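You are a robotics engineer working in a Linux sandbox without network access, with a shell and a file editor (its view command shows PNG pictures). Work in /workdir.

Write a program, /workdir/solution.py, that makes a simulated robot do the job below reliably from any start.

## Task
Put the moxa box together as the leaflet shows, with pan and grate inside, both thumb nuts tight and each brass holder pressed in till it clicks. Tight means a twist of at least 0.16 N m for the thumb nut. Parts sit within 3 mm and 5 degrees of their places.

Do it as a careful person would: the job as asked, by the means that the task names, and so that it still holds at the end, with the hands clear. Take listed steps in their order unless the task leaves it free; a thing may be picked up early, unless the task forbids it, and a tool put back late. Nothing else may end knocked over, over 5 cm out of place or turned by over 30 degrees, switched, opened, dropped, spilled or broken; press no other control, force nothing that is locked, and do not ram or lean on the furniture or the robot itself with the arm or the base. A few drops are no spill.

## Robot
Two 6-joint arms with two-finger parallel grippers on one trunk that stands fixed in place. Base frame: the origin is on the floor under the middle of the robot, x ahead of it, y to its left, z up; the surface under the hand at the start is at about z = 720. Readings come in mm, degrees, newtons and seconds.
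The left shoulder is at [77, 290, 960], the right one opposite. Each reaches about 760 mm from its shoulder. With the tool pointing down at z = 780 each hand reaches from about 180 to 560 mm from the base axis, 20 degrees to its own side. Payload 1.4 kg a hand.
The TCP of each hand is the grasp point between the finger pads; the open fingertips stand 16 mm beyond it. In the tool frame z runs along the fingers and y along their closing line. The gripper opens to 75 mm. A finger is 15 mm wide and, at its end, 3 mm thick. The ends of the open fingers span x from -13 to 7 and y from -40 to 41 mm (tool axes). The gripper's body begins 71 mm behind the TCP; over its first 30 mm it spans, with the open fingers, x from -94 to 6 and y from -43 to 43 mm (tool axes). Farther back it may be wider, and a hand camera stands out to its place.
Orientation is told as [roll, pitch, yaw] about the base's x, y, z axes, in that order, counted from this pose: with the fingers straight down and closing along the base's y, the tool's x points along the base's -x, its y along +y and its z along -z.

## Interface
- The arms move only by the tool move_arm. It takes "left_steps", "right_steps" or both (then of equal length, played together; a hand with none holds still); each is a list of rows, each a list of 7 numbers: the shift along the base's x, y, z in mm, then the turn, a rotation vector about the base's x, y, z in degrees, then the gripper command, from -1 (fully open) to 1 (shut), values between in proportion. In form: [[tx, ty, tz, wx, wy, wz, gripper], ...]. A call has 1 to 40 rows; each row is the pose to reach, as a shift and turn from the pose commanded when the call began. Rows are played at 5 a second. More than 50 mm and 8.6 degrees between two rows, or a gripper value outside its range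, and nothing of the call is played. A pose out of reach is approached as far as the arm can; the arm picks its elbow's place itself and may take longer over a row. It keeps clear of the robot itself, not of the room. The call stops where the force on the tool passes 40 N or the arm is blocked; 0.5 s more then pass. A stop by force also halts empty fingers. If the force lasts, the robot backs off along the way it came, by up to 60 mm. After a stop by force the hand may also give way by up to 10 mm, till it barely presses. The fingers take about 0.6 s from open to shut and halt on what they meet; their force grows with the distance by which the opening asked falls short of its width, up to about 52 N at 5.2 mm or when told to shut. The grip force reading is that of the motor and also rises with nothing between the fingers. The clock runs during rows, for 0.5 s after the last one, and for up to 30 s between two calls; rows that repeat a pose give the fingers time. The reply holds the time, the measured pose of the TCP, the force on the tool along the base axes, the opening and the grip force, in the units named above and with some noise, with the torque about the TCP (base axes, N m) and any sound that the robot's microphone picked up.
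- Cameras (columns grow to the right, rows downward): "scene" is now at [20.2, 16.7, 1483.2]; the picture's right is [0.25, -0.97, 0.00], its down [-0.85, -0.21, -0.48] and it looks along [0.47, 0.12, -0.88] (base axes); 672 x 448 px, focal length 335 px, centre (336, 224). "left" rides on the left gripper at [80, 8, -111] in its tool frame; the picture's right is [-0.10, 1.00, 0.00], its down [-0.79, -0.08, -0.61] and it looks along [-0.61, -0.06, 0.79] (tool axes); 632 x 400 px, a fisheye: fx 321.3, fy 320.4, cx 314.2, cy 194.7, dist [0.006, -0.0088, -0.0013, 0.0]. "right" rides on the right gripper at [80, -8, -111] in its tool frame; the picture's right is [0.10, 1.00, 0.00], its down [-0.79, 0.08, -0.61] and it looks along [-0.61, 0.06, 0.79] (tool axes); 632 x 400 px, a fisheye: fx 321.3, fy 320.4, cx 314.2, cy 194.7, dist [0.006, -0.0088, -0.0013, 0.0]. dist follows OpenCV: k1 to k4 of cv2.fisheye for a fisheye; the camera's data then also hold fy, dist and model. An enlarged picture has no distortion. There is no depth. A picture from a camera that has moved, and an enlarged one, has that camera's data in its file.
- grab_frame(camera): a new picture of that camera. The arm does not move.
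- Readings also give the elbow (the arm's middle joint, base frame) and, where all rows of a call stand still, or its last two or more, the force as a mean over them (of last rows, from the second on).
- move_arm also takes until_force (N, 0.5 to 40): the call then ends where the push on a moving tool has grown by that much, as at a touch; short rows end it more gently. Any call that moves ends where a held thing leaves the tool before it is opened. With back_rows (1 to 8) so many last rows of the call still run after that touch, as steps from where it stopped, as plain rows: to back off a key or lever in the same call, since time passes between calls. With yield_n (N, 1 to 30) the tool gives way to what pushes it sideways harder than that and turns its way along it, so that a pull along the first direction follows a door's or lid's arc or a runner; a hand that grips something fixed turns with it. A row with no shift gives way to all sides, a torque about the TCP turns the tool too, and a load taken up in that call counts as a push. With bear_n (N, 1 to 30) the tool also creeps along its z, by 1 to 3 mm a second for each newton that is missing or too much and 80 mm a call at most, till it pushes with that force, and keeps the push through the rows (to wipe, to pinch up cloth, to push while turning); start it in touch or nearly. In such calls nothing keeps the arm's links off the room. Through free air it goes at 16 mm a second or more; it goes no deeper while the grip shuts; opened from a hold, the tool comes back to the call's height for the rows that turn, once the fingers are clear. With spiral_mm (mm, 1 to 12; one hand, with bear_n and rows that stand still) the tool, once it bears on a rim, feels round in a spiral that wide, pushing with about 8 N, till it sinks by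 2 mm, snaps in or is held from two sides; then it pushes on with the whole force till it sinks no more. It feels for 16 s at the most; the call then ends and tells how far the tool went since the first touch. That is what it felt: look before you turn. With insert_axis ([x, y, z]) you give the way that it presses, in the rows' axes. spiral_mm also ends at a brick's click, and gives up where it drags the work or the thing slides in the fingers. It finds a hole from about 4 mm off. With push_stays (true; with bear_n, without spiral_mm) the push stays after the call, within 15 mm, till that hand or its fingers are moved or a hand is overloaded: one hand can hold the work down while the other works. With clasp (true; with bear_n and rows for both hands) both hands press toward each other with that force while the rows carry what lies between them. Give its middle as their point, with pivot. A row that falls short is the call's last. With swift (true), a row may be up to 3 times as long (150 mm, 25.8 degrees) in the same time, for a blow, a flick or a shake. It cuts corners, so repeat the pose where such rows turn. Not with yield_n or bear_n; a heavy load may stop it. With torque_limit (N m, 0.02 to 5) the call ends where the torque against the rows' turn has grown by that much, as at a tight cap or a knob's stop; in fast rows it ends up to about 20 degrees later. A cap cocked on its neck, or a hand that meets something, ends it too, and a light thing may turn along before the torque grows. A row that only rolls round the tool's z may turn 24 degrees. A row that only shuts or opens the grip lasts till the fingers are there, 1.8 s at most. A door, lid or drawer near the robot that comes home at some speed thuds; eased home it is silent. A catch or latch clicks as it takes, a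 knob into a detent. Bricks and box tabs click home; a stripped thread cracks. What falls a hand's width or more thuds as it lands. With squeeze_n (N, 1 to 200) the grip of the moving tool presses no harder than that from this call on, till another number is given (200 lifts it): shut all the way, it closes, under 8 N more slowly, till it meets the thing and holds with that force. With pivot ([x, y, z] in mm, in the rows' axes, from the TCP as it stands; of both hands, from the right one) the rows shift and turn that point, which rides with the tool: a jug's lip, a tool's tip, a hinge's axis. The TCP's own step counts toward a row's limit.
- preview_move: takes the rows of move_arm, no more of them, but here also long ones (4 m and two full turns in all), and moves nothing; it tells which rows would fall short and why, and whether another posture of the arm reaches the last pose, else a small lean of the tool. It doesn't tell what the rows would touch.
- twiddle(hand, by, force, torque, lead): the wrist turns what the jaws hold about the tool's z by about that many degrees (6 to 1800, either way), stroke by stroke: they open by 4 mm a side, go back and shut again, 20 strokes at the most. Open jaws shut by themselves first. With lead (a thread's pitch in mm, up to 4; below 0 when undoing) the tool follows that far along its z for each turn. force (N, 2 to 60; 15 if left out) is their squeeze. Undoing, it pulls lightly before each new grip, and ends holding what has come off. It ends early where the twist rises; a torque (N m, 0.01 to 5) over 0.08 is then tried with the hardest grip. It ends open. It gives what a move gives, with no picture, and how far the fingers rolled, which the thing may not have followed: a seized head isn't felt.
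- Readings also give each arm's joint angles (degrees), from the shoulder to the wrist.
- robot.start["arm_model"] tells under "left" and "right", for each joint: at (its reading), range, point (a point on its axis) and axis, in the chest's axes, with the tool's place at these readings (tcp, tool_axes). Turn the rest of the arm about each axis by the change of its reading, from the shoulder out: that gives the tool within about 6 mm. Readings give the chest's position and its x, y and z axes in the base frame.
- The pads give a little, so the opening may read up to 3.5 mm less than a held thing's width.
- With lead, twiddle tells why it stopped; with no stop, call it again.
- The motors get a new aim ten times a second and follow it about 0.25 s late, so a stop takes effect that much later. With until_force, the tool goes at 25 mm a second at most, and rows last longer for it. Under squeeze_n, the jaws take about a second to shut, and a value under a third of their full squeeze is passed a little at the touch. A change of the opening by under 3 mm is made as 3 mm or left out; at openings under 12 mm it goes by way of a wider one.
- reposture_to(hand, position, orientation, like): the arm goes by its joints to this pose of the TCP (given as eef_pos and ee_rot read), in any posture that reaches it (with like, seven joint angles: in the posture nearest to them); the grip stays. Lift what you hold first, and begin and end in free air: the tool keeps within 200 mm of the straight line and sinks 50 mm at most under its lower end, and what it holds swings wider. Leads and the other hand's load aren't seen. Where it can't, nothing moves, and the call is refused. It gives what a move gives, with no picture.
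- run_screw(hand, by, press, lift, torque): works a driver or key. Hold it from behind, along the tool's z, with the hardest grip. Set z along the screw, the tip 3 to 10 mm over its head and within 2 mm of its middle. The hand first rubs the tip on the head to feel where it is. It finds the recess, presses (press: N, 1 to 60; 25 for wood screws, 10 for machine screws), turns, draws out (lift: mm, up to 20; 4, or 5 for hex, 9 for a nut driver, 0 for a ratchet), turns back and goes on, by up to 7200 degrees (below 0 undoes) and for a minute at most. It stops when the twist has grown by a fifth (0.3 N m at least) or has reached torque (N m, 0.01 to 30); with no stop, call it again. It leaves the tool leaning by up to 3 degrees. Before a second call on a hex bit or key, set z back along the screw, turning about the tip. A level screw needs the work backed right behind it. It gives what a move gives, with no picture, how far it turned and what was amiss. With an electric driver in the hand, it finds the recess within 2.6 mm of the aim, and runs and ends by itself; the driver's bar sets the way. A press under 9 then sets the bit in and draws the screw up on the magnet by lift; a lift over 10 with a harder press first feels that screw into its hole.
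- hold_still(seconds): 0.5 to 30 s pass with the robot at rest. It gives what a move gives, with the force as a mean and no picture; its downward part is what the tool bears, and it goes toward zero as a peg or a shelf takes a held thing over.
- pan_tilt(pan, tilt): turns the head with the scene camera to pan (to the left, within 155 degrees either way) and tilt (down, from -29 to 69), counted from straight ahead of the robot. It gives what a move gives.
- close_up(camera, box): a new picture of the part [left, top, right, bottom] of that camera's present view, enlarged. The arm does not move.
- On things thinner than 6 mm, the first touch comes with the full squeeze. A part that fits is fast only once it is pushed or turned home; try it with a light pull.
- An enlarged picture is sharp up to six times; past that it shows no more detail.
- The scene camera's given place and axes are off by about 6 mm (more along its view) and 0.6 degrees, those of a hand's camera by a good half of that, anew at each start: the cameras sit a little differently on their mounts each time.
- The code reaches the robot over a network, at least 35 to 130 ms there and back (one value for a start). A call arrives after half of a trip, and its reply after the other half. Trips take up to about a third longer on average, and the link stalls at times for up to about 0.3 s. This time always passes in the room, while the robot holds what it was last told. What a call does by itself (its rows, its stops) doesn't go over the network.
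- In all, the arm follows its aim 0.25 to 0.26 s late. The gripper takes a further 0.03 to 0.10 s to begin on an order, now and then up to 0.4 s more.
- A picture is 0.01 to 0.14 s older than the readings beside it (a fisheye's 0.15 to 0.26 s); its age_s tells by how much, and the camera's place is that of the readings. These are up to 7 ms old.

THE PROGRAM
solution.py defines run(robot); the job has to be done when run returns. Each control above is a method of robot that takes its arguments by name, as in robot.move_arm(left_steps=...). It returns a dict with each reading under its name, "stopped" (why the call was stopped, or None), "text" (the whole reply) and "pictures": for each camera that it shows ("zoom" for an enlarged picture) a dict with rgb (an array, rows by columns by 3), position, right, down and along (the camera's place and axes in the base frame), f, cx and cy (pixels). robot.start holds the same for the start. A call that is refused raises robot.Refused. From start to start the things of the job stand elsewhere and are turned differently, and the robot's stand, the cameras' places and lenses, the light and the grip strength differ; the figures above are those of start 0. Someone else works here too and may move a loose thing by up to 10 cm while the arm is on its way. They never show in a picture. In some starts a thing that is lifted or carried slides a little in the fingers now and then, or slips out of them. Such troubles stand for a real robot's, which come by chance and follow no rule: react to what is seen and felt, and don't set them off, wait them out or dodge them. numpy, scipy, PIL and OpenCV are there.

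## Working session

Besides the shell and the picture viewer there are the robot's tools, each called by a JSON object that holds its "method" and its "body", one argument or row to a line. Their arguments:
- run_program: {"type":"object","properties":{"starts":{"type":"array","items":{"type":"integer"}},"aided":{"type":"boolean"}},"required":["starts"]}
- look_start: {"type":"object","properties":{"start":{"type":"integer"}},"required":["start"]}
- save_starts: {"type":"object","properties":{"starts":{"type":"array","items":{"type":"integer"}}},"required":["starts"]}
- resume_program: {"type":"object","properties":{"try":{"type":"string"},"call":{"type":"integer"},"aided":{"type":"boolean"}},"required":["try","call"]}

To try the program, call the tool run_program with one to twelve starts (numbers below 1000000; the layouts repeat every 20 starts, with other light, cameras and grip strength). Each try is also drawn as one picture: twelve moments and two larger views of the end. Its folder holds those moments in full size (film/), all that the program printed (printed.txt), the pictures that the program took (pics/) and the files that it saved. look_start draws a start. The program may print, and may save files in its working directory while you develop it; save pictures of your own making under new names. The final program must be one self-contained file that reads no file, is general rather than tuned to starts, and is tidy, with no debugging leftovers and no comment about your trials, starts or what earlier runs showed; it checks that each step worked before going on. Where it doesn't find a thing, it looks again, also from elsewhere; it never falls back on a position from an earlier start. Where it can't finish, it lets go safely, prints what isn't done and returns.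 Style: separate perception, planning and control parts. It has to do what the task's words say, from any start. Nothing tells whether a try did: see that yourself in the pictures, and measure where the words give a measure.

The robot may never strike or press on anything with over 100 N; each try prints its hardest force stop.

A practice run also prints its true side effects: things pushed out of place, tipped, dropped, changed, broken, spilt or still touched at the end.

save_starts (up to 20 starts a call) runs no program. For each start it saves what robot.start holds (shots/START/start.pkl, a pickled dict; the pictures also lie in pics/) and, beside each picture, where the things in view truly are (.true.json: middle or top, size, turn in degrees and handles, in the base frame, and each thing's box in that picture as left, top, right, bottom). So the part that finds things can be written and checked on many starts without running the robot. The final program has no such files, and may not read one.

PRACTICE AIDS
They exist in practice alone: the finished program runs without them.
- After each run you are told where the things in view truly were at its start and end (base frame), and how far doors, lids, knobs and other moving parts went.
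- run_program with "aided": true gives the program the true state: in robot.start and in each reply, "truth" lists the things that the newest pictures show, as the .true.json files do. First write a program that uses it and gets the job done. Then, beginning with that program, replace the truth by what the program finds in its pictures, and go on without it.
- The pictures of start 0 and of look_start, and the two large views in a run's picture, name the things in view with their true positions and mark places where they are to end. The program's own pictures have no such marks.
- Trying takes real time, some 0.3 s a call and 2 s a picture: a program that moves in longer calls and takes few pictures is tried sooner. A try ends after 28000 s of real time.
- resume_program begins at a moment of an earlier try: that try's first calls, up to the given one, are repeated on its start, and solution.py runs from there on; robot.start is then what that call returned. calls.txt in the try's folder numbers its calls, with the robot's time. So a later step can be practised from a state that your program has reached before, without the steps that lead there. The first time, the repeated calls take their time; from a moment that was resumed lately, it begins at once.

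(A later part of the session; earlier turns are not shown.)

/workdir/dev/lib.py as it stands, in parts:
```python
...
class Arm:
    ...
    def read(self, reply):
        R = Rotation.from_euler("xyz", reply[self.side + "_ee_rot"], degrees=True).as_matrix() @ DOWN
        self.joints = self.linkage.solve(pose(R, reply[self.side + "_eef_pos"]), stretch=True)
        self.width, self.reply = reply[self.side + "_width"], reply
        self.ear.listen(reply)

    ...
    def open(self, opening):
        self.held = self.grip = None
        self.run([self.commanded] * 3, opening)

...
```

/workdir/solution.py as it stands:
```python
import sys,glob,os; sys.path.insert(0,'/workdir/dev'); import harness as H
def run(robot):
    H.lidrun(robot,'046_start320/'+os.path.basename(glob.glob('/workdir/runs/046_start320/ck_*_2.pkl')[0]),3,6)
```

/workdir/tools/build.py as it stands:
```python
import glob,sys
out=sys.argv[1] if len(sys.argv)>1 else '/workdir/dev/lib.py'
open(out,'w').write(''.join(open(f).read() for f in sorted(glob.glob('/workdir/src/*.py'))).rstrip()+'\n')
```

```bash
cd /workdir; cat src/40_survey.py
```

```text
# ======================================================================================
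# Perception: finding the board and the loose parts
# ======================================================================================

TABLE_HEIGHT = 720.0
WORK_AREA = np.array([[-275.0, -600], [290, 560]])      # corners on the table, from the board's middle
CELL = 2.5


def balanced(rgb, seen):
    """Colours with the light's cast taken out; walls and table are nearly grey."""
    shown = rgb[seen]
    bright = shown[(shown.min(1) > np.percentile(shown.min(1), 60)) & (shown.max(1) < 252)]
    return rgb / np.median(bright / bright[:, 1:2], axis=0) if len(bright) > 100 else rgb


def find_board(view):
    """The rough pose of the green work board, or None."""
    r, g, b = np.moveaxis(balanced(cv2.blur(view.rgb, (3, 3)), view.hidden == 0), -1, 0)
    green = (g - (r + b) / 2 > 0.06 * g) & (g > r) & (g > 45) & (view.hidden == 0)
    green = cv2.morphologyEx(green.astype(np.uint8), cv2.MORPH_OPEN, np.ones((3, 3)))
    count, labels, stats, _ = cv2.connectedComponentsWithStats(green)
    large = [k for k in range(1, count) if stats[k, cv2.CC_STAT_AREA] > 400]
    if not large:
        return None
    points = view.on_level(np.argwhere(np.isin(labels, large))[:, ::-1], TABLE_HEIGHT + 14)
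    middle, size, angle = cv2.minAreaRect(points[:, :2].astype(np.float32))
    if abs(min(size) - 320) > 40 or abs(max(size) - 860) > 70:
        return None
    return pose(rot_z(wrap(rad(angle if size[0] < size[1] else angle + 90), np.pi)), (*middle, TABLE_HEIGHT))


class Chart:
    """What pictures from one eye show of the work area, laid out flat."""

    def __init__(self, views, scene):
        xs, ys = (np.arange(a, b, CELL) for a, b in WORK_AREA.T)
        self.points = apply(scene.pose, np.stack(np.broadcast_arrays(xs[None], ys[:, None], 16.0), -1))
        self.eye, self.yaw = views[0].eye, heading(scene.pose[:, 0])
        rgb, self.seen = np.zeros(self.points.shape, np.float32), np.zeros(self.points.shape[:2], bool)
        for view in views:
            pixels = view.project(self.points)
            shown = view.shows(pixels, 1)
            rgb[shown] = view.sample(cv2.blur(view.rgb, (2, 2)), pixels + 0.5)[shown]
            self.seen |= shown
        self.rgb = balanced(rgb, self.seen).astype(np.float32) if self.seen.any() else rgb

    def cue(self, shape):
        """From 0 to 1, how much each cell has the colour that marks a shape."""
        r, g, b = np.moveaxis(self.rgb + 6, -1, 0)
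        bright, warm = self.rgb.max(2) + 6, (r - b) / r
        around = cv2.morphologyEx(bright, cv2.MORPH_CLOSE, np.ones((21, 21)))
        cue = {PAN: lambda: np.minimum((0.3 - warm) * 8, (0.09 - (2 * g - r - b) / (2 * g)) * 25),
               GRATE: lambda: (0.6 - bright / np.median(bright[self.seen])) * 5,
               LID: lambda: (warm - 0.2) * 8,
               NUT: lambda: np.minimum((0.7 - bright / around) * 4, (0.45 - warm) * 6),
               HOLDER: lambda: (warm - 0.5) * 4,
               STICK: lambda: ((g - r) / g - 0.2) * 6}[shape]()
        return np.clip(cue, 0, 1) * self.seen

    def peaks(self, score, least, apart):
        """The cells, best first, that beat all others within so many mm."""
        size = int(2 * apart / CELL) | 1
        cells = np.argwhere((score > least) & (score >= cv2.dilate(score, np.ones((size, size)))))
        return sorted(map(tuple, cells), key=lambda cell: -score[cell])

    def spots(self, shape):
        """Where small parts of a shape may be, best first; each with no known heading."""
        blur = {STICK: 3, NUT: 8, HOLDER: 11}[shape] / CELL
        score = cv2.GaussianBlur(self.cue(shape).astype(np.float32), (0, 0), blur)
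        return [(self.points[cell], None) for cell in self.peaks(score, 0.3 if shape is NUT else 0.15, 12)]

    def rectangles(self, shape):
        """Where a plate may be, and its heading, best first."""
        tones = self.rgb @ TONES
        dx, dy = (cv2.Sobel(tones, cv2.CV_32F, *order) / 4 for order in ((1, 0), (0, 1)))
        xx, xy, yy = ((a * b).sum(2) for a, b in ((dx, dx), (dx, dy), (dy, dy)))
        inner = cv2.erode(self.seen.astype(np.uint8), np.ones((3, 3)))
        half, cue = shape.solids[0].outline.half / CELL, self.cue(shape).astype(np.float32)
        grid = np.stack(np.meshgrid(*[np.arange(-50, 51)] * 2), -1)
        yaws, scores = rad(np.arange(0, 180, 6)), []
        for yaw in yaws:
            local, score = grid @ rot_z(yaw)[:2, :2], 1.0
            for k, (c, s) in enumerate(rot_z(yaw)[:2, :2].T):
                square = np.sqrt(np.maximum(c * c * xx + 2 * c * s * xy + s * s * yy, 0))
                steps = np.clip((square - 0.7 * np.sqrt(xx + yy)) / 4, 0, 1).astype(np.float32) * inner
                steps = cv2.dilate(steps, np.ones((3, 3)))
                for sign in (-1, 1):
                    side = (abs(local[..., k] - sign * half[k]) < 0.8) & (abs(local[..., 1 - k]) < half[1 - k])
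                    score = score * (0.1 + cv2.filter2D(steps, -1, side / side.sum()))
            inside = np.all(abs(local) < half, axis=-1)
            scores.append(np.abs(score) ** 0.25 * (0.3 + 0.7 * cv2.filter2D(cue, -1, inside / inside.sum())))
        best, turn = np.max(scores, 0), np.argmax(scores, 0)
        return [(self.points[cell], self.yaw + yaws[turn[cell]]) for cell in self.peaks(best, 0.3, 25)]


def postures(shape, yaw):
    """The ways in which a part may have come to rest."""
    if shape in PLATES:
        return [rot_z(yaw)]
    tilts = {NUT: {0: 1, 45: 8, 90: 12}, HOLDER: {0: 1, 180: 1, 81: 14}, STICK: {0: 1, 180: 1, 90: 24}}[shape]
    return [rot_z(2 * np.pi * k / n) @ rot_y(rad(tilt)) for tilt, n in tilts.items() for k in range(n)]


def rested(scene, body, *but):
    """The body let down on what is under it; a plate may tip over an edge."""
    if body.shape not in PLATES:
        under = scene.heights(body.middle + raised(Disc(8).rim(9)[0], 0), *but).max()
        return body.at(shifted(body.pose, UP * (under - body.skin[:, 2].min())))
    half = body.shape.solids[0].outline.half - 3
    local = raised(np.array(list(itertools.product(*np.linspace(-half, half, 13).T))), 0)
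    under = scene.heights(apply(body.pose, local), *but)
    plane = linprog([0, 0, 1], -np.c_[local[:, :2], np.ones(len(local))], -under, bounds=(None, None)).x
    R = body.pose[:3, :3] @ rot_between(UP, unit(np.r_[-plane[:2], 1]))
    return body.at(pose(R, (*body.pose[:2, 3], plane[2])))


def levelled(body):
    """A plate laid flat, with its heading kept; other parts stay as they are."""
    return body.at(pose(rot_z(heading(body.pose[:, 0])), body.pose[:3, 3])) if body.shape in PLATES else body


def mark_of(shape):
    """The point in a shape that its colour marks."""
    return UP * {STICK: 18}.get(shape, shape.solids[0].high / 2 if shape in PLATES else shape.height / 2)


def guesses(scene, shape, eye, point, yaw, *but):
    """The resting poses of a part whose mark lies on the ray from the eye through a point."""
    mark, ray, found = mark_of(shape), unit(point - eye), []
    first_hit = eye[2] + ray[2] * min(cast(scene.bodies(*but), eye, ray[None])[0][0], norm(point - eye) + 50)
    for R, level in itertools.product(postures(shape, yaw), {round(first_hit), TABLE_HEIGHT, TABLE_HEIGHT + 14}):
        level -= (shape.skin @ R[2] - mark @ R[2]).min()
        for _ in range(2):
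            at = eye + ray * (level - eye[2]) / ray[2]
            body = rested(scene, Body(shape, pose(R, at - R @ mark)), *but)
            level = apply(body.pose, mark)[2]
        steady = not 0.5 < body.tilt < 1 or np.ptp(scene.heights(body.middle + raised(Disc(40).rim(9)[0], 0), *but)) > 5
        if abs(level - at[2]) < 3 and steady and not any(np.allclose(body.pose, b.pose, atol=0.2) for b in found):
            found.append(body)
    return [body for body in found if shape in PLATES or scene.has_room(body, *but)]


def resting_doubt(body, shift):
    """The covariance of the pose of a part that was seen to rest somewhere."""
    if body.shape in PLATES:
        return spreads([shift, shift, 0.3], [0.3 + (body.tilt > 0.03)] * 2 + [4])
    standing = abs(body.axis[2]) > 0.995
    return spreads([shift, shift, 0.3 if standing else 0.8], 0.5 if standing else [4, 4, 12])


def merit(fit):
    """How well a fit shows a part; most parts stand upright."""
    return fit.match * min(1, fit.count / 36) + 0.06 * (fit.pose[2, 2] > 0.995)


def identify(scene, views, bodies, *but):
    """The guess that fits the views best, with its match; where none fits well, they are tried a little aside."""
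    others = scene.bodies(*but)

    def ranked(guessed, search):
        fits = [fit_body(views, body, others, resting_doubt(body, 0.7 * search), search, 2) for body in guessed]
        return [(merit(fit), bodies[0].at(fit.pose)) for fit in sorted(fits, key=merit, reverse=True)]

    def refined(guessed):
        return ranked([rested(scene, levelled(body), *but) for _, body in ranked(guessed, 9)[:4]], 3)

    best = refined(bodies)
    if best[0][0] < SURE and bodies[0].shape.round:
        likely = [body for body in bodies if abs(body.axis[2]) > 0.995][:3] + [body for _, body in best[:2]]
        best += refined([body.at(shifted(body.pose, rot_z(rad(azimuth))[:, 0] * 10))
                         for body in likely for azimuth in range(0, 360, 72)])
    return max(best, key=lambda pair: pair[0])


def credit(scene, view, body):
    """From 0 to 1, how far what its edges suggest is borne out by a part's colours, or by a plate's place."""
    if body.shape in PLATES:
        return 0.55 if on_wood(scene, view.eye, body.middle) else 1.0
    return np.clip((filling(view, body, scene.bodies()) - 0.05) / 0.2, 0, 1)


def in_stands(scene, camera, whole):
    """Notes the sticks that stand in their stands."""
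    for stand in scene.stands:
        stick = Body(STICK, stand.pose)
        if scene.missing(STICK) and all(body.distance(stick.middle) > 3 for body in scene.loose):
            fit = fit_body([camera.zoom(whole, stick.skin, 6)], stick, scene.bodies(), spreads([1, 1, 0.5], 2), 4)
            if fit.match > 0.4 and fit.count > 15:
                scene.note(stick.at(fit.pose), fit.match)


def in_holes(scene, camera, whole):
    """What may be a holder that has fallen into one of the lid's holes, with its match."""
    for seat in scene.seats:
        if seat.shape is HOLDER and scene.host(seat) and not seat.part:
            upright, caught = scene.goal(seat, seat.proud), scene.goal(seat, 9.5)
            askew = [caught.at(turned(caught.pose, rot_z(rad(azimuth)) @ rot_y(rad(tilt)), caught.middle))
                     for tilt in (18, 36) for azimuth in range(0, 360, 45)]
            views = [camera.zoom(whole, np.vstack([body.skin for body in askew]), 3 if whole.fisheye else 6)]
            fit = max((fit_body(views, body, scene.bodies(), spreads(2.5, 8), 6) for body in (upright, *askew)),
                      key=merit)
            yield merit(fit) * credit(scene, views[0], upright.at(fit.pose)), upright.at(fit.pose)


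def sightings(scene, camera, whole, chart, shape):
    """What may be a part of this shape, with its match, in the order of promise."""
    marks = chart.rectangles(shape) if shape in PLATES else chart.spots(shape)
    for wooden in (False, True):
        if wooden and shape is HOLDER:
            yield from in_holes(scene, camera, whole)
        for point, yaw in (mark for mark in marks if on_wood(scene, chart.eye, mark[0]) == wooden):
            bodies = [] if explained(scene, shape, chart.eye, point) else guesses(scene, shape, chart.eye, point, yaw)
            if bodies:
                view = camera.zoom(whole, np.vstack([body.skin for body in bodies]), 3 if whole.fisheye else 6)
                match, body = identify(scene, [view], bodies)
                yield match * credit(scene, view, body), body


def search(scene, camera, whole, views):
    """Looks in the views for all parts whose place isn't known for sure, and notes those that it finds."""
    earlier = [(match, body) for body, match in scene.loose.items() if match < SURE]
    scene.forget_doubtful()
    in_stands(scene, camera, whole)
    wanted = [shape for shape in (LID, GRATE, PAN, HOLDER, NUT, STICK) if scene.missing(shape)]
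    chart = Chart(views, scene) if wanted else None
    for shape in wanted:
        doubtful = []
        for match, body in sightings(scene, camera, whole, chart, shape):
            if match < SURE or not scene.note(body, match):
                doubtful.append((match, body))
            if not scene.missing(shape) or len(doubtful) > 9:
                break
        for match, body in sorted(doubtful + earlier, key=lambda pair: -pair[0]):
            if match > 0.3 and body.shape is shape:
                scene.note(body, match)


def known_round(scene, eye, point, diameter):
    """The finishes and shapes of the known things that the eye should see round a point."""
    bodies = scene.bodies()
    _, looks, index = cast(bodies, eye, unit(point + raised(Disc(diameter).rim(9)[0], 0) - eye))
    return looks, [bodies[k].shape for k in index if k >= 0]


def explained(scene, shape, eye, point):
    """Whether a thing that is known already accounts for what shows at a point."""
    looks, shapes = known_round(scene, eye, point, 8)
    return (np.sum(looks[:, :3].max(1) < 120) if shape is NUT else shapes.count(shape)) > len(looks) / 2


def on_wood(scene, eye, point):
    """Whether wood is known to be at a point; its colour and its holes can pass for small parts."""
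    looks, shapes = known_round(scene, eye, point, 30)
    return sum(shape in (BOX, LID) for shape in shapes) > len(looks) / 2


def still_there(scene, views, body, least):
    """Whether the views bear a body out, or don't show its place."""
    fit = fit_body(views, body, scene.bodies(body), spreads(1, 1.5), 3, 2)
    return fit.match > least or fit.count < 8


def survey(scene, head):
    """Brings the list of loose parts up to date with the head's camera."""
    whole = head.frame()
    corners = apply(scene.pose, list(itertools.product(*WORK_AREA.T, [0])))
    views = head.tiles(whole, corners)
    scene.forget_doubtful()
    scene.loose = {body: match for body, match in scene.loose.items()
                   if still_there(scene, views, body, 0.25 if match == CONFIRMED else 0.4)}
    search(scene, head, whole, views)
```

```bash
cd /workdir; python3 tools/build.py; python3 tools/build.py solution.py; awk 'length>120' solution.py; python3 -c "import solution"; cp solution.py dev/solution_051.py
```

```text
(no output)
```

{"method": "run_program", "body": {
  "starts": [410,411,412,413,414,415,416,417,418,419]
}}

```text
start 410: the program ran to its end; ended at 1410 s after 655 calls; force stops 0; side effects: none; picture: runs/051_start410/film.png
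truly, at the start (base frame, mm): ash pan middle [388.0, 340.0, 743.0], turned -90.0 degrees; ember grate middle [393.0, 500.0, 743.0], turned -90.0 degrees; moxa box lid middle [543.0, 400.0, 752.0], turned -90.0 degrees; moxa stick middle [478.0, -55.0, 779.0], turned -90.0 degrees; moxa stick middle [478.0, -118.0, 779.0], turned -90.0 degrees; moxa stick middle [478.0, -181.0, 779.0], turned -90.0 degrees; moxa stick middle [478.0, -244.0, 779.0], turned -90.0 degrees; thumb nut middle [295.0, 138.0, 729.0], turned 75.0 degrees; thumb nut middle [341.0, 194.0, 743.0], turned -170.0 degrees; brass holder middle [547.0, -190.0, 750.0], turned -143.0 degrees; brass holder middle [273.0, -140.0, 736.0], turned -33.0 degrees; brass holder middle [295.0, -4.0, 736.0], turned 152.0 degrees; brass holder middle [336.0, -262.0, 750.0], turned -95.0 degrees; moxa box work board middle [488.0, 150.0, 736.0], turned -90.0 degrees; moxa box middle [568.0, 150.0, 775.0], turned -90.0 degrees
truly, at the end (base frame, mm): moxa box lid middle [569.0, 150.0, 812.0], turned -90.0 degrees; moxa stick middle [602.0, 109.0, 835.0], turned -63.0 degrees; moxa stick middle [601.0, 189.0, 835.0], turned -44.0 degrees; moxa stick middle [536.0, 190.0, 835.0], turned -55.0 degrees; moxa stick middle [536.0, 110.0, 835.0], turned -56.0 degrees; thumb nut middle [568.0, 71.0, 813.0], turned 121.0 degrees; thumb nut middle [568.0, 229.0, 813.0], turned -143.0 degrees; brass holder middle [536.0, 190.0, 802.0], turned 177.0 degrees; brass holder middle [536.0, 110.0, 802.0], turned -32.0 degrees; brass holder middle [602.0, 109.0, 802.0], turned -173.0 degrees; brass holder middle [602.0, 189.0, 802.0], turned -34.0 degrees
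the left arm was stopped: stopped in row 19 (left hand): the held thing left the tool; the commanded pose is now the measured one
The moxa box is put together.

start 411: the program ran to its end; ended at 1441 s after 660 calls; force stops 0; side effects: none; picture: runs/051_start411/film.png
truly, at the start (base frame, mm): ash pan middle [388.0, 340.0, 743.0], turned -90.0 degrees; ember grate middle [393.0, 500.0, 743.0], turned -90.0 degrees; moxa box lid middle [543.0, 400.0, 752.0], turned -90.0 degrees; moxa stick middle [478.0, -55.0, 779.0], turned -90.0 degrees; moxa stick middle [478.0, -118.0, 779.0], turned -90.0 degrees; moxa stick middle [478.0, -181.0, 779.0], turned -90.0 degrees; moxa stick middle [478.0, -244.0, 779.0], turned -90.0 degrees; thumb nut middle [423.0, 240.0, 743.0], turned 85.0 degrees; thumb nut middle [305.0, 234.0, 732.0], turned 75.0 degrees; brass holder middle [428.0, -153.0, 750.0], turned -1.0 degrees; brass holder middle [551.0, -50.0, 750.0], turned 56.0 degrees; brass holder middle [458.0, 34.0, 750.0], turned 96.0 degrees; brass holder middle [335.0, -246.0, 750.0], turned 141.0 degrees; moxa box work board middle [488.0, 150.0, 736.0], turned -90.0 degrees; moxa box middle [568.0, 150.0, 775.0], turned -90.0 degrees
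truly, at the end (base frame, mm): moxa box lid middle [567.0, 149.0, 812.0], turned -90.0 degrees; moxa stick middle [599.0, 108.0, 835.0], turned -65.0 degrees; moxa stick middle [600.0, 189.0, 835.0], turned -60.0 degrees; moxa stick middle [534.0, 189.0, 835.0], turned -50.0 degrees; moxa stick middle [534.0, 109.0, 835.0], turned -55.0 degrees; thumb nut middle [567.0, 71.0, 813.0], turned 58.0 degrees; thumb nut middle [568.0, 229.0, 813.0], turned 171.0 degrees; brass holder middle [600.0, 109.0, 802.0], turned 68.0 degrees; brass holder middle [600.0, 189.0, 802.0], turned 53.0 degrees; brass holder middle [534.0, 109.0, 802.0], turned -57.0 degrees; brass holder middle [534.0, 189.0, 802.0], turned -129.0 degrees
the left arm was stopped: stopped in row 6 (left hand): the held thing left the tool; the commanded pose is now the measured one
The moxa box is put together.

start 412: the program ran to its end; ended at 1269 s after 586 calls; force stops 0; side effects: none; picture: runs/051_start412/film.png
truly, at the start (base frame, mm): ash pan middle [316.0, 219.0, 741.0], turned 23.0 degrees; ember grate middle [393.0, 500.0, 743.0], turned -90.0 degrees; moxa box lid middle [543.0, 400.0, 752.0], turned -90.0 degrees; moxa stick middle [478.0, -55.0, 779.0], turned -90.0 degrees; moxa stick middle [478.0, -118.0, 779.0], turned -90.0 degrees; moxa stick middle [478.0, -181.0, 779.0], turned -90.0 degrees; moxa stick middle [478.0, -244.0, 779.0], turned -90.0 degrees; thumb nut middle [416.0, 107.0, 743.0], turned -173.0 degrees; thumb nut middle [346.0, 108.0, 743.0], turned -14.0 degrees; brass holder middle [293.0, -131.0, 736.0], turned 90.0 degrees; brass holder middle [314.0, 18.0, 736.0], turned -21.0 degrees; brass holder middle [581.0, -164.0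, 750.0], turned -101.0 degrees; brass holder middle [291.0, -257.0, 736.0], turned -172.0 degrees; moxa box work board middle [488.0, 150.0, 736.0], turned -90.0 degrees; moxa box middle [568.0, 150.0, 775.0], turned -90.0 degrees
truly, at the end (base frame, mm): moxa box lid middle [568.0, 149.0, 812.0], turned -90.0 degrees; moxa stick middle [601.0, 109.0, 835.0], turned -59.0 degrees; moxa stick middle [601.0, 189.0, 835.0], turned -58.0 degrees; moxa stick middle [535.0, 190.0, 835.0], turned -57.0 degrees; moxa stick middle [535.0, 109.0, 835.0], turned -51.0 degrees; thumb nut middle [568.0, 229.0, 813.0], turned -178.0 degrees; thumb nut middle [567.0, 71.0, 813.0], turned -37.0 degrees; brass holder middle [601.0, 189.0, 802.0], turned 142.0 degrees; brass holder middle [601.0, 109.0, 802.0], turned 8.0 degrees; brass holder middle [535.0, 110.0, 802.0], turned -115.0 degrees; brass holder middle [535.0, 190.0, 802.0], turned -63.0 degrees
The moxa box is put together.

start 413: the program ran to its end; ended at 1257 s after 612 calls; force stops 0; side effects: none; picture: runs/051_start413/film.png
truly, at the start (base frame, mm): ash pan middle [290.0, 111.0, 737.0], turned 72.0 degrees; ember grate middle [393.0, 500.0, 743.0], turned -90.0 degrees; moxa box lid middle [543.0, 400.0, 752.0], turned -90.0 degrees; moxa stick middle [478.0, -55.0, 779.0], turned -90.0 degrees; moxa stick middle [478.0, -118.0, 779.0], turned -90.0 degrees; moxa stick middle [478.0, -181.0, 779.0], turned -90.0 degrees; moxa stick middle [478.0, -244.0, 779.0], turned -90.0 degrees; thumb nut middle [302.0, 231.0, 729.0], turned -71.0 degrees; thumb nut middle [425.0, 134.0, 743.0], turned -112.0 degrees; brass holder middle [551.0, -145.0, 750.0], turned 179.0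 degrees; brass holder middle [457.0, 65.0, 750.0], turned 100.0 degrees; brass holder middle [305.0, -210.0, 736.0], turned -167.0 degrees; brass holder middle [357.0, -310.0, 734.0], turned -23.0 degrees; moxa box work board middle [488.0, 150.0, 736.0], turned -90.0 degrees; moxa box middle [568.0, 150.0, 775.0], turned -90.0 degrees
truly, at the end (base frame, mm): moxa box lid middle [568.0, 150.0, 812.0], turned -90.0 degrees; moxa stick middle [601.0, 110.0, 835.0], turned -64.0 degrees; moxa stick middle [602.0, 190.0, 835.0], turned -58.0 degrees; moxa stick middle [535.0, 190.0, 835.0], turned -53.0 degrees; moxa stick middle [535.0, 110.0, 835.0], turned -50.0 degrees; thumb nut middle [567.0, 71.0, 813.0], turned -163.0 degrees; thumb nut middle [567.0, 229.0, 813.0], turned -124.0 degrees; brass holder middle [535.0, 190.0, 802.0], turned 143.0 degrees; brass holder middle [601.0, 110.0, 802.0], turned 113.0 degrees; brass holder middle [601.0, 190.0, 802.0], turned -128.0 degrees; brass holder middle [535.0, 110.0, 802.0], turned 69.0 degrees
the grate isn't where it was
The moxa box is put together.

start 414: the program ran to its end; ended at 1248 s after 646 calls; force stops 0; side effects: none; picture: runs/051_start414/film.png
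truly, at the start (base frame, mm): ash pan middle [310.0, 265.0, 740.0], turned 173.0 degrees; ember grate middle [393.0, 550.0, 743.0], turned -90.0 degrees; moxa box lid middle [543.0, 450.0, 752.0], turned -90.0 degrees; moxa stick middle [478.0, -5.0, 779.0], turned -90.0 degrees; moxa stick middle [478.0, -68.0, 779.0], turned -90.0 degrees; moxa stick middle [478.0, -131.0, 779.0], turned -90.0 degrees; moxa stick middle [478.0, -194.0, 779.0], turned -90.0 degrees; thumb nut middle [426.0, 221.0, 743.0], turned -100.0 degrees; thumb nut middle [379.0, 163.0, 743.0], turned -69.0 degrees; brass holder middle [411.0, -138.0, 750.0], turned -97.0 degrees; brass holder middle [417.0, 52.0, 750.0], turned -120.0 degrees; brass holder middle [382.0, -59.0, 750.0], turned -149.0 degrees; brass holder middle [289.0, -190.0, 736.0], turned -174.0 degrees; moxa box work board middle [488.0, 200.0, 736.0], turned -90.0 degrees; moxa box middle [568.0, 200.0, 775.0], turned -90.0 degrees
truly, at the end (base frame, mm): moxa box lid middle [567.0, 200.0, 812.0], turned -90.0 degrees; moxa stick middle [599.0, 160.0, 835.0], turned -72.0 degrees; moxa stick middle [600.0, 240.0, 835.0], turned -44.0 degrees; moxa stick middle [534.0, 240.0, 835.0], turned -52.0 degrees; moxa stick middle [534.0, 160.0, 835.0], turned -62.0 degrees; thumb nut middle [568.0, 279.0, 813.0], turned -119.0 degrees; thumb nut middle [567.0, 121.0, 813.0], turned -95.0 degrees; brass holder middle [533.0, 160.0, 802.0], turned -47.0 degrees; brass holder middle [599.0, 160.0, 802.0], turned -96.0 degrees; brass holder middle [600.0, 240.0, 802.0], turned -108.0 degrees; brass holder middle [534.0, 240.0, 802.0], turned -89.0 degrees
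The moxa box is put together.

start 415: the program ran to its end; ended at 1341 s after 651 calls; force stops 0; side effects: none; picture: runs/051_start415/film.png
truly, at the start (base frame, mm): ash pan middle [388.0, 340.0, 743.0], turned -90.0 degrees; ember grate middle [393.0, 500.0, 743.0], turned -90.0 degrees; moxa box lid middle [543.0, 400.0, 752.0], turned -90.0 degrees; moxa stick middle [478.0, -55.0, 779.0], turned -90.0 degrees; moxa stick middle [478.0, -118.0, 779.0], turned -90.0 degrees; moxa stick middle [478.0, -181.0, 779.0], turned -90.0 degrees; moxa stick middle [478.0, -244.0, 779.0], turned -90.0 degrees; thumb nut middle [431.0, 185.0, 743.0], turned 76.0 degrees; thumb nut middle [331.0, 204.0, 743.0], turned 55.0 degrees; brass holder middle [344.0, 62.0, 750.0], turned 38.0 degrees; brass holder middle [530.0, -215.0, 750.0], turned -68.0 degrees; brass holder middle [552.0, 12.0, 750.0], turned -85.0 degrees; brass holder middle [362.0, -253.0, 750.0], turned 155.0 degrees; moxa box work board middle [488.0, 150.0, 736.0], turned -90.0 degrees; moxa box middle [568.0, 150.0, 775.0], turned -90.0 degrees
truly, at the end (base frame, mm): moxa box lid middle [567.0, 150.0, 812.0], turned -91.0 degrees; moxa stick middle [600.0, 110.0, 835.0], turned -61.0 degrees; moxa stick middle [600.0, 190.0, 835.0], turned -60.0 degrees; moxa stick middle [535.0, 190.0, 835.0], turned -61.0 degrees; moxa stick middle [534.0, 111.0, 835.0], turned -62.0 degrees; thumb nut middle [568.0, 229.0, 813.0], turned 71.0 degrees; thumb nut middle [567.0, 71.0, 813.0], turned -4.0 degrees; brass holder middle [534.0, 111.0, 802.0], turned 69.0 degrees; brass holder middle [535.0, 191.0, 802.0], turned -110.0 degrees; brass holder middle [600.0,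 110.0, 802.0], turned -112.0 degrees; brass holder middle [601.0, 190.0, 802.0], turned -144.0 degrees
The moxa box is put together.

start 416: the program ran to its end; ended at 1265 s after 585 calls; force stops 0; side effects: none; picture: runs/051_start416/film.png
truly, at the start (base frame, mm): ash pan middle [388.0, 390.0, 743.0], turned -90.0 degrees; ember grate middle [393.0, 550.0, 743.0], turned -90.0 degrees; moxa box lid middle [543.0, 450.0, 752.0], turned -90.0 degrees; moxa stick middle [478.0, -5.0, 779.0], turned -90.0 degrees; moxa stick middle [478.0, -68.0, 779.0], turned -90.0 degrees; moxa stick middle [478.0, -131.0, 779.0], turned -90.0 degrees; moxa stick middle [478.0, -194.0, 779.0], turned -90.0 degrees; thumb nut middle [385.0, 210.0, 743.0], turned 108.0 degrees; thumb nut middle [290.0, 246.0, 729.0], turned 116.0 degrees; brass holder middle [567.0, -186.0, 750.0], turned 43.0 degrees; brass holder middle [440.0, -81.0, 750.0], turned -90.0 degrees; brass holder middle [532.0, 18.0, 750.0], turned -96.0 degrees; brass holder middle [346.0, -204.0, 750.0], turned -35.0 degrees; moxa box work board middle [488.0, 200.0, 736.0], turned -90.0 degrees; moxa box middle [568.0, 200.0, 775.0], turned -90.0 degrees
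truly, at the end (base frame, mm): moxa box lid middle [566.0, 200.0, 812.0], turned -90.0 degrees; moxa stick middle [599.0, 159.0, 835.0], turned -73.0 degrees; moxa stick middle [599.0, 240.0, 835.0], turned -45.0 degrees; moxa stick middle [534.0, 239.0, 835.0], turned -44.0 degrees; moxa stick middle [534.0, 160.0, 835.0], turned -58.0 degrees; thumb nut middle [567.0, 279.0, 813.0], turned 108.0 degrees; thumb nut middle [567.0, 121.0, 813.0], turned 12.0 degrees; brass holder middle [533.0, 159.0, 802.0], turned 24.0 degrees; brass holder middle [599.0, 160.0, 802.0], turned -133.0 degrees; brass holder middle [599.0, 240.0, 802.0], turned -109.0 degrees; brass holder middle [533.0, 239.0, 802.0], turned 65.0 degrees
the left arm was stopped: stopped in row 20 (left hand): the held thing left the tool; the commanded pose is now the measured one
The moxa box is put together.

start 417: the program ran to its end; ended at 1432 s after 660 calls; force stops 0; side effects: none; picture: runs/051_start417/film.png
truly, at the start (base frame, mm): ash pan middle [388.0, 240.0, 743.0], turned -90.0 degrees; ember grate middle [393.0, 400.0, 743.0], turned -90.0 degrees; moxa box lid middle [543.0, 300.0, 752.0], turned -90.0 degrees; moxa stick middle [478.0, -155.0, 779.0], turned -90.0 degrees; moxa stick middle [478.0, -218.0, 779.0], turned -90.0 degrees; moxa stick middle [478.0, -281.0, 779.0], turned -90.0 degrees; moxa stick middle [478.0, -344.0, 779.0], turned -90.0 degrees; thumb nut middle [301.0, 16.0, 732.0], turned -75.0 degrees; thumb nut middle [314.0, 105.0, 729.0], turned 171.0 degrees; brass holder middle [288.0, -162.0, 734.0], turned 92.0 degrees; brass holder middle [391.0, -175.0, 750.0], turned -111.0 degrees; brass holder middle [427.0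, -67.0, 750.0], turned 168.0 degrees; brass holder middle [336.0, -358.0, 750.0], turned 124.0 degrees
truly, at the end (base frame, mm): moxa box lid middle [566.0, 50.0, 812.0], turned -90.0 degrees; moxa stick middle [599.0, 10.0, 835.0], turned -81.0 degrees; moxa stick middle [600.0, 90.0, 835.0], turned -58.0 degrees; moxa stick middle [534.0, 91.0, 835.0], turned -56.0 degrees; moxa stick middle [534.0, 10.0, 835.0], turned -62.0 degrees; thumb nut middle [568.0, 129.0, 813.0], turned 67.0 degrees; thumb nut middle [567.0, -29.0, 813.0], turned 107.0 degrees; brass holder middle [533.0, 10.0, 802.0], turned -33.0 degrees; brass holder middle [599.0, 90.0, 802.0], turned -83.0 degrees; brass holder middle [599.0, 10.0, 802.0], turned 172.0 degrees; brass holder middle [533.0, 90.0, 802.0], turned 114.0 degrees
The moxa box is put together.

start 418: the program ran to its end; ended at 1492 s after 665 calls; force stops 0; side effects: none; picture: runs/051_start418/film.png
truly, at the start (base frame, mm): ash pan middle [388.0, 340.0, 743.0], turned -90.0 degrees; ember grate middle [393.0, 500.0, 743.0], turned -90.0 degrees; moxa box lid middle [543.0, 400.0, 752.0], turned -90.0 degrees; moxa stick middle [478.0, -55.0, 779.0], turned -90.0 degrees; moxa stick middle [478.0, -118.0, 779.0], turned -90.0 degrees; moxa stick middle [478.0, -181.0, 779.0], turned -90.0 degrees; moxa stick middle [478.0, -244.0, 779.0], turned -90.0 degrees; thumb nut middle [337.0, 117.0, 743.0], turned -73.0 degrees; thumb nut middle [400.0, 194.0, 743.0], turned 66.0 degrees; brass holder middle [244.0, -72.0, 734.0], turned -114.0 degrees; brass holder middle [265.0, -238.0, 736.0], turned -15.0 degrees; brass holder middle [557.0, -140.0, 750.0], turned 13.0 degrees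; brass holder middle [349.0, -337.0, 736.0], turned 60.0 degrees; moxa box work board middle [488.0, 150.0, 736.0], turned -90.0 degrees; moxa box middle [568.0, 150.0, 775.0], turned -90.0 degrees
truly, at the end (base frame, mm): moxa box lid middle [566.0, 152.0, 812.0], turned -90.0 degrees; moxa stick middle [599.0, 111.0, 835.0], turned -62.0 degrees; moxa stick middle [600.0, 191.0, 835.0], turned -65.0 degrees; moxa stick middle [533.0, 192.0, 835.0], turned -57.0 degrees; moxa stick middle [534.0, 112.0, 835.0], turned -50.0 degrees; thumb nut middle [567.0, 71.0, 813.0], turned -80.0 degrees; thumb nut middle [568.0, 229.0, 813.0], turned 45.0 degrees; brass holder middle [599.0, 192.0, 802.0], turned 28.0 degrees; brass holder middle [533.0, 192.0, 802.0], turned -88.0 degrees; brass holder middle [599.0, 112.0, 802.0], turned -38.0 degrees; brass holder middle [533.0, 112.0, 802.0], turned 143.0 degrees
the left arm was stopped: stopped in row 10 (left hand): the held thing left the tool; the commanded pose is now the measured one
The moxa box is put together.

start 419: the program ran to its end; ended at 1363 s after 643 calls; force stops 1, the hardest at 40 N; side effects: none; picture: runs/051_start419/film.png
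truly, at the start (base frame, mm): ash pan middle [388.0, 290.0, 743.0], turned -90.0 degrees; ember grate middle [393.0, 450.0, 743.0], turned -90.0 degrees; moxa box lid middle [543.0, 350.0, 752.0], turned -90.0 degrees; moxa stick middle [478.0, -105.0, 779.0], turned -90.0 degrees; moxa stick middle [478.0, -168.0, 779.0], turned -90.0 degrees; moxa stick middle [478.0, -231.0, 779.0], turned -90.0 degrees; moxa stick middle [478.0, -294.0, 779.0], turned -90.0 degrees; thumb nut middle [433.0, 122.0, 743.0], turned 140.0 degrees; thumb nut middle [347.0, 77.0, 743.0], turned -40.0 degrees; brass holder middle [307.0, -91.0, 736.0], turned -110.0 degrees; brass holder middle [393.0, -55.0, 750.0], turned -3.0 degrees; brass holder middle [456.0, 18.0, 750.0], turned 97.0 degrees; brass holder middle [290.0, -311.0, 736.0], turned 22.0 degrees; moxa box work board middle [488.0, 100.0, 736.0], turned -90.0 degrees; moxa box middle [568.0, 100.0, 775.0], turned -90.0 degrees
truly, at the end (base frame, mm): ember grate middle [567.0, 100.0, 771.0], turned -90.0 degrees; moxa box lid middle [567.0, 101.0, 812.0], turned -90.0 degrees; moxa stick middle [599.0, 61.0, 835.0], turned -75.0 degrees; moxa stick middle [600.0, 141.0, 835.0], turned -46.0 degrees; moxa stick middle [534.0, 141.0, 835.0], turned -49.0 degrees; moxa stick middle [534.0, 61.0, 835.0], turned -54.0 degrees; thumb nut middle [568.0, 179.0, 813.0], turned 128.0 degrees; thumb nut middle [568.0, 21.0, 813.0], turned -51.0 degrees; brass holder middle [599.0, 61.0, 802.0], turned -99.0 degrees; brass holder middle [600.0, 141.0, 802.0], turned 35.0 degrees; brass holder middle [534.0, 141.0, 802.0], turned 112.0 degrees; brass holder middle [533.0, 61.0, 802.0], turned -25.0 degrees
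the lid isn't where it was
the brass holder doesn't click
The moxa box is put together.
```

```bash
cd /workdir && cmp solution.py dev/solution_051.py && echo same && wc -l solution.py && ls runs | grep 051 && python3 -c "import ast;ast.parse(open('solution.py').read());print('ok')" && grep -nE "open\(|np\.load|pickle|imwrite|\.save\(|truth" solution.py | head
```

```text
same
2516 solution.py
051_start410
051_start411
051_start412
051_start413
051_start414
051_start415
051_start416
051_start417
051_start418
051_start419
ok
2002:    def open(self, opening):
2163:    arm.open(width + 2 * RELEASE_GAP)
2399:            arm.open(way.pick.width)
```

```bash
cd /workdir && for s in 410 411 412 413 414 415 416 417 418 419; do echo "== $s"; ls runs/051_start$s | tr '\n' ' '; echo; cat runs/051_start$s/printed.txt | head -20; done
```

```text
== 410
calls.txt film film.png pics printed.txt solution.py 
the left arm was stopped: stopped in row 19 (left hand): the held thing left the tool; the commanded pose is now the measured one
The moxa box is put together.
== 411
calls.txt film film.png pics printed.txt solution.py 
the left arm was stopped: stopped in row 6 (left hand): the held thing left the tool; the commanded pose is now the measured one
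The moxa box is put together.
== 412
calls.txt film film.png pics printed.txt solution.py 
The moxa box is put together.
== 413
calls.txt film film.png pics printed.txt solution.py 
the grate isn't where it was
The moxa box is put together.
== 414
calls.txt film film.png pics printed.txt solution.py 
The moxa box is put together.
== 415
calls.txt film film.png pics printed.txt solution.py 
The moxa box is put together.
== 416
calls.txt film film.png pics printed.txt solution.py 
the left arm was stopped: stopped in row 20 (left hand): the held thing left the tool; the commanded pose is now the measured one
The moxa box is put together.
== 417
calls.txt film film.png pics printed.txt solution.py 
The moxa box is put together.
== 418
calls.txt film film.png pics printed.txt solution.py 
the left arm was stopped: stopped in row 10 (left hand): the held thing left the tool; the commanded pose is now the measured one
The moxa box is put together.
== 419
calls.txt film film.png pics printed.txt solution.py 
the lid isn't where it was
the brass holder doesn't click
The moxa box is put together.
```

View /workdir/runs/051_start418/film.png

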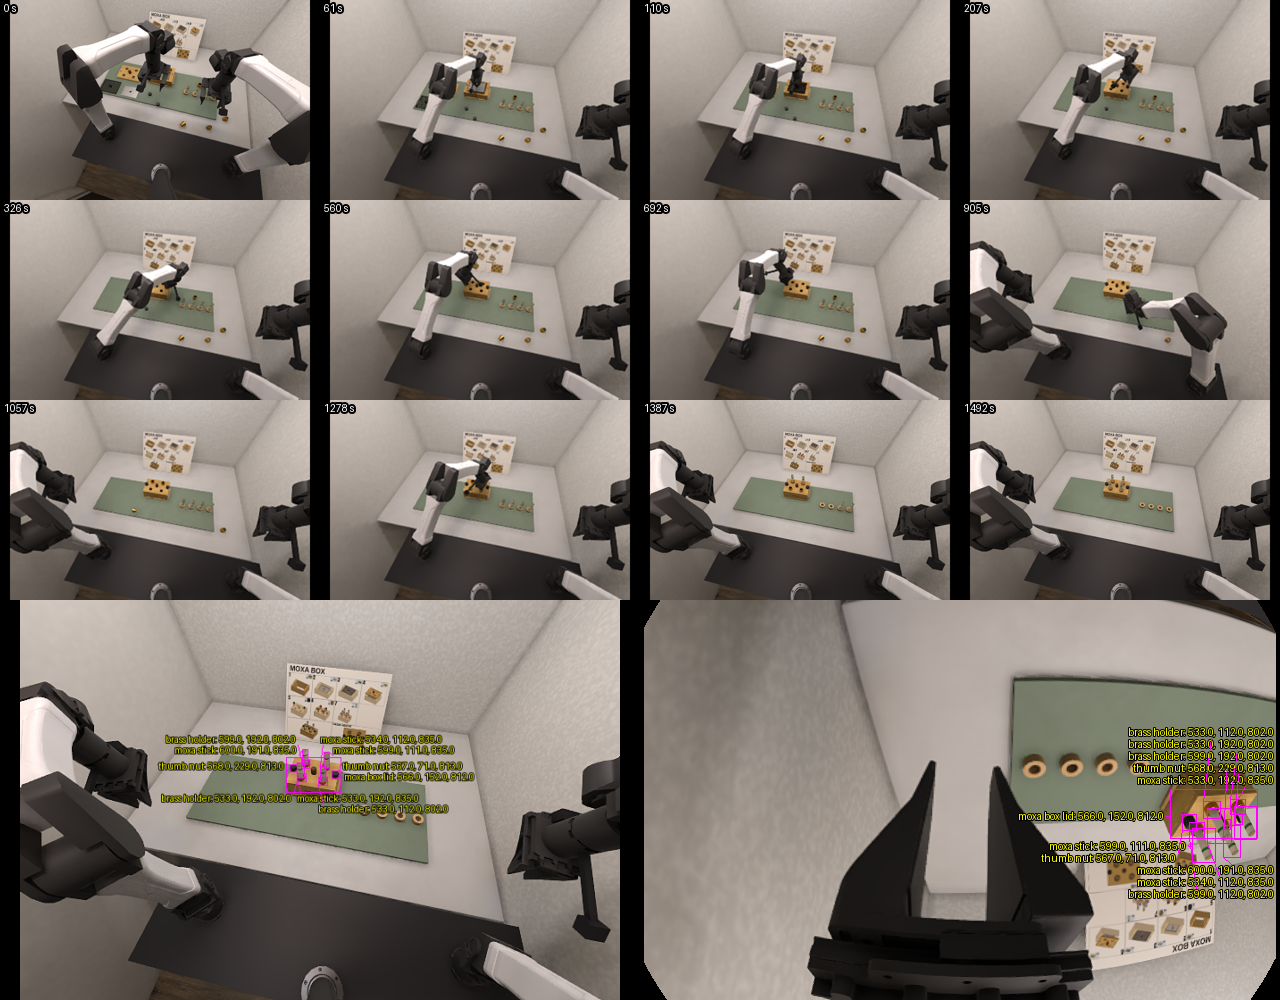

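```bash
cd /workdir && for s in 410 411 416 418; do echo "== $s"; wc -l runs/051_start$s/calls.txt; grep -n -i "left the tool\|stopped" runs/051_start$s/calls.txt | cut -c1-220 | head -30; done; head -5 runs/051_start418/calls.txt | cut -c1-220; ls runs/051_start418/pics | head -20; cat tools/pic.py | head -40; cat tools/mont.py | head -40
```

```text
== 410
655 runs/051_start410/calls.txt
== 411
660 runs/051_start411/calls.txt
== 416
585 runs/051_start416/calls.txt
== 418
665 runs/051_start418/calls.txt
1 3.1 s move_arm
2 5.3 s move_arm
3 6.5 s pan_tilt
4 6.7 s grab_frame
5 7.9 s pan_tilt
000_left.json
000_left.png
000_right.json
000_right.png
000_scene.json
000_scene.png
005_scene.json
005_scene.png
007_scene.json
007_scene.png
008_zoom.json
008_zoom.png
009_zoom.json
009_zoom.png
010_scene.json
010_scene.png
011_zoom.json
011_zoom.png
012_zoom.json
012_zoom.png
"""pic.py RUNDIR CALL... : picture files of these calls"""
import sys,glob,os
def pics(run):
    calls=[int(l.split()[0]) for l in open(f'/workdir/runs/{run}/calls.txt') if l.split()[-1] in ('grab_frame','close_up')]
    fs=sorted(glob.glob(f'/workdir/runs/{run}/pics/*.png'),key=lambda f:int(os.path.basename(f).split('_')[0]))
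    fs=[f for f in fs if int(os.path.basename(f).split('_')[0])>0]
    assert len(fs)==len(calls),(len(fs),len(calls))
    return dict(zip(calls,fs))
if __name__=='__main__':
    m=pics(sys.argv[1]);print(*[m[int(c)] for c in sys.argv[2:]])
import sys
from PIL import Image, ImageDraw
def mont(out, files, cols=2, scale=1.0):
    ims=[Image.open(f).convert('RGB') for f in files]
    w=int(max(i.width for i in ims)*scale); h=int(max(i.height for i in ims)*scale)
    rows=(len(ims)+cols-1)//cols
    M=Image.new('RGB',(w*cols,h*rows))
    for k,(i,f) in enumerate(zip(ims,files)):
        i=i.resize((int(i.width*scale),int(i.height*scale)),Image.LANCZOS)
        ImageDraw.Draw(i).text((2,2),f.split('/')[-1],fill=(255,0,0))
        M.paste(i,((k%cols)*w,(k//cols)*h))
    M.save(out)
if __name__=='__main__':
    mont(sys.argv[1],sys.argv[4:],int(sys.argv[2]),float(sys.argv[3]))
```

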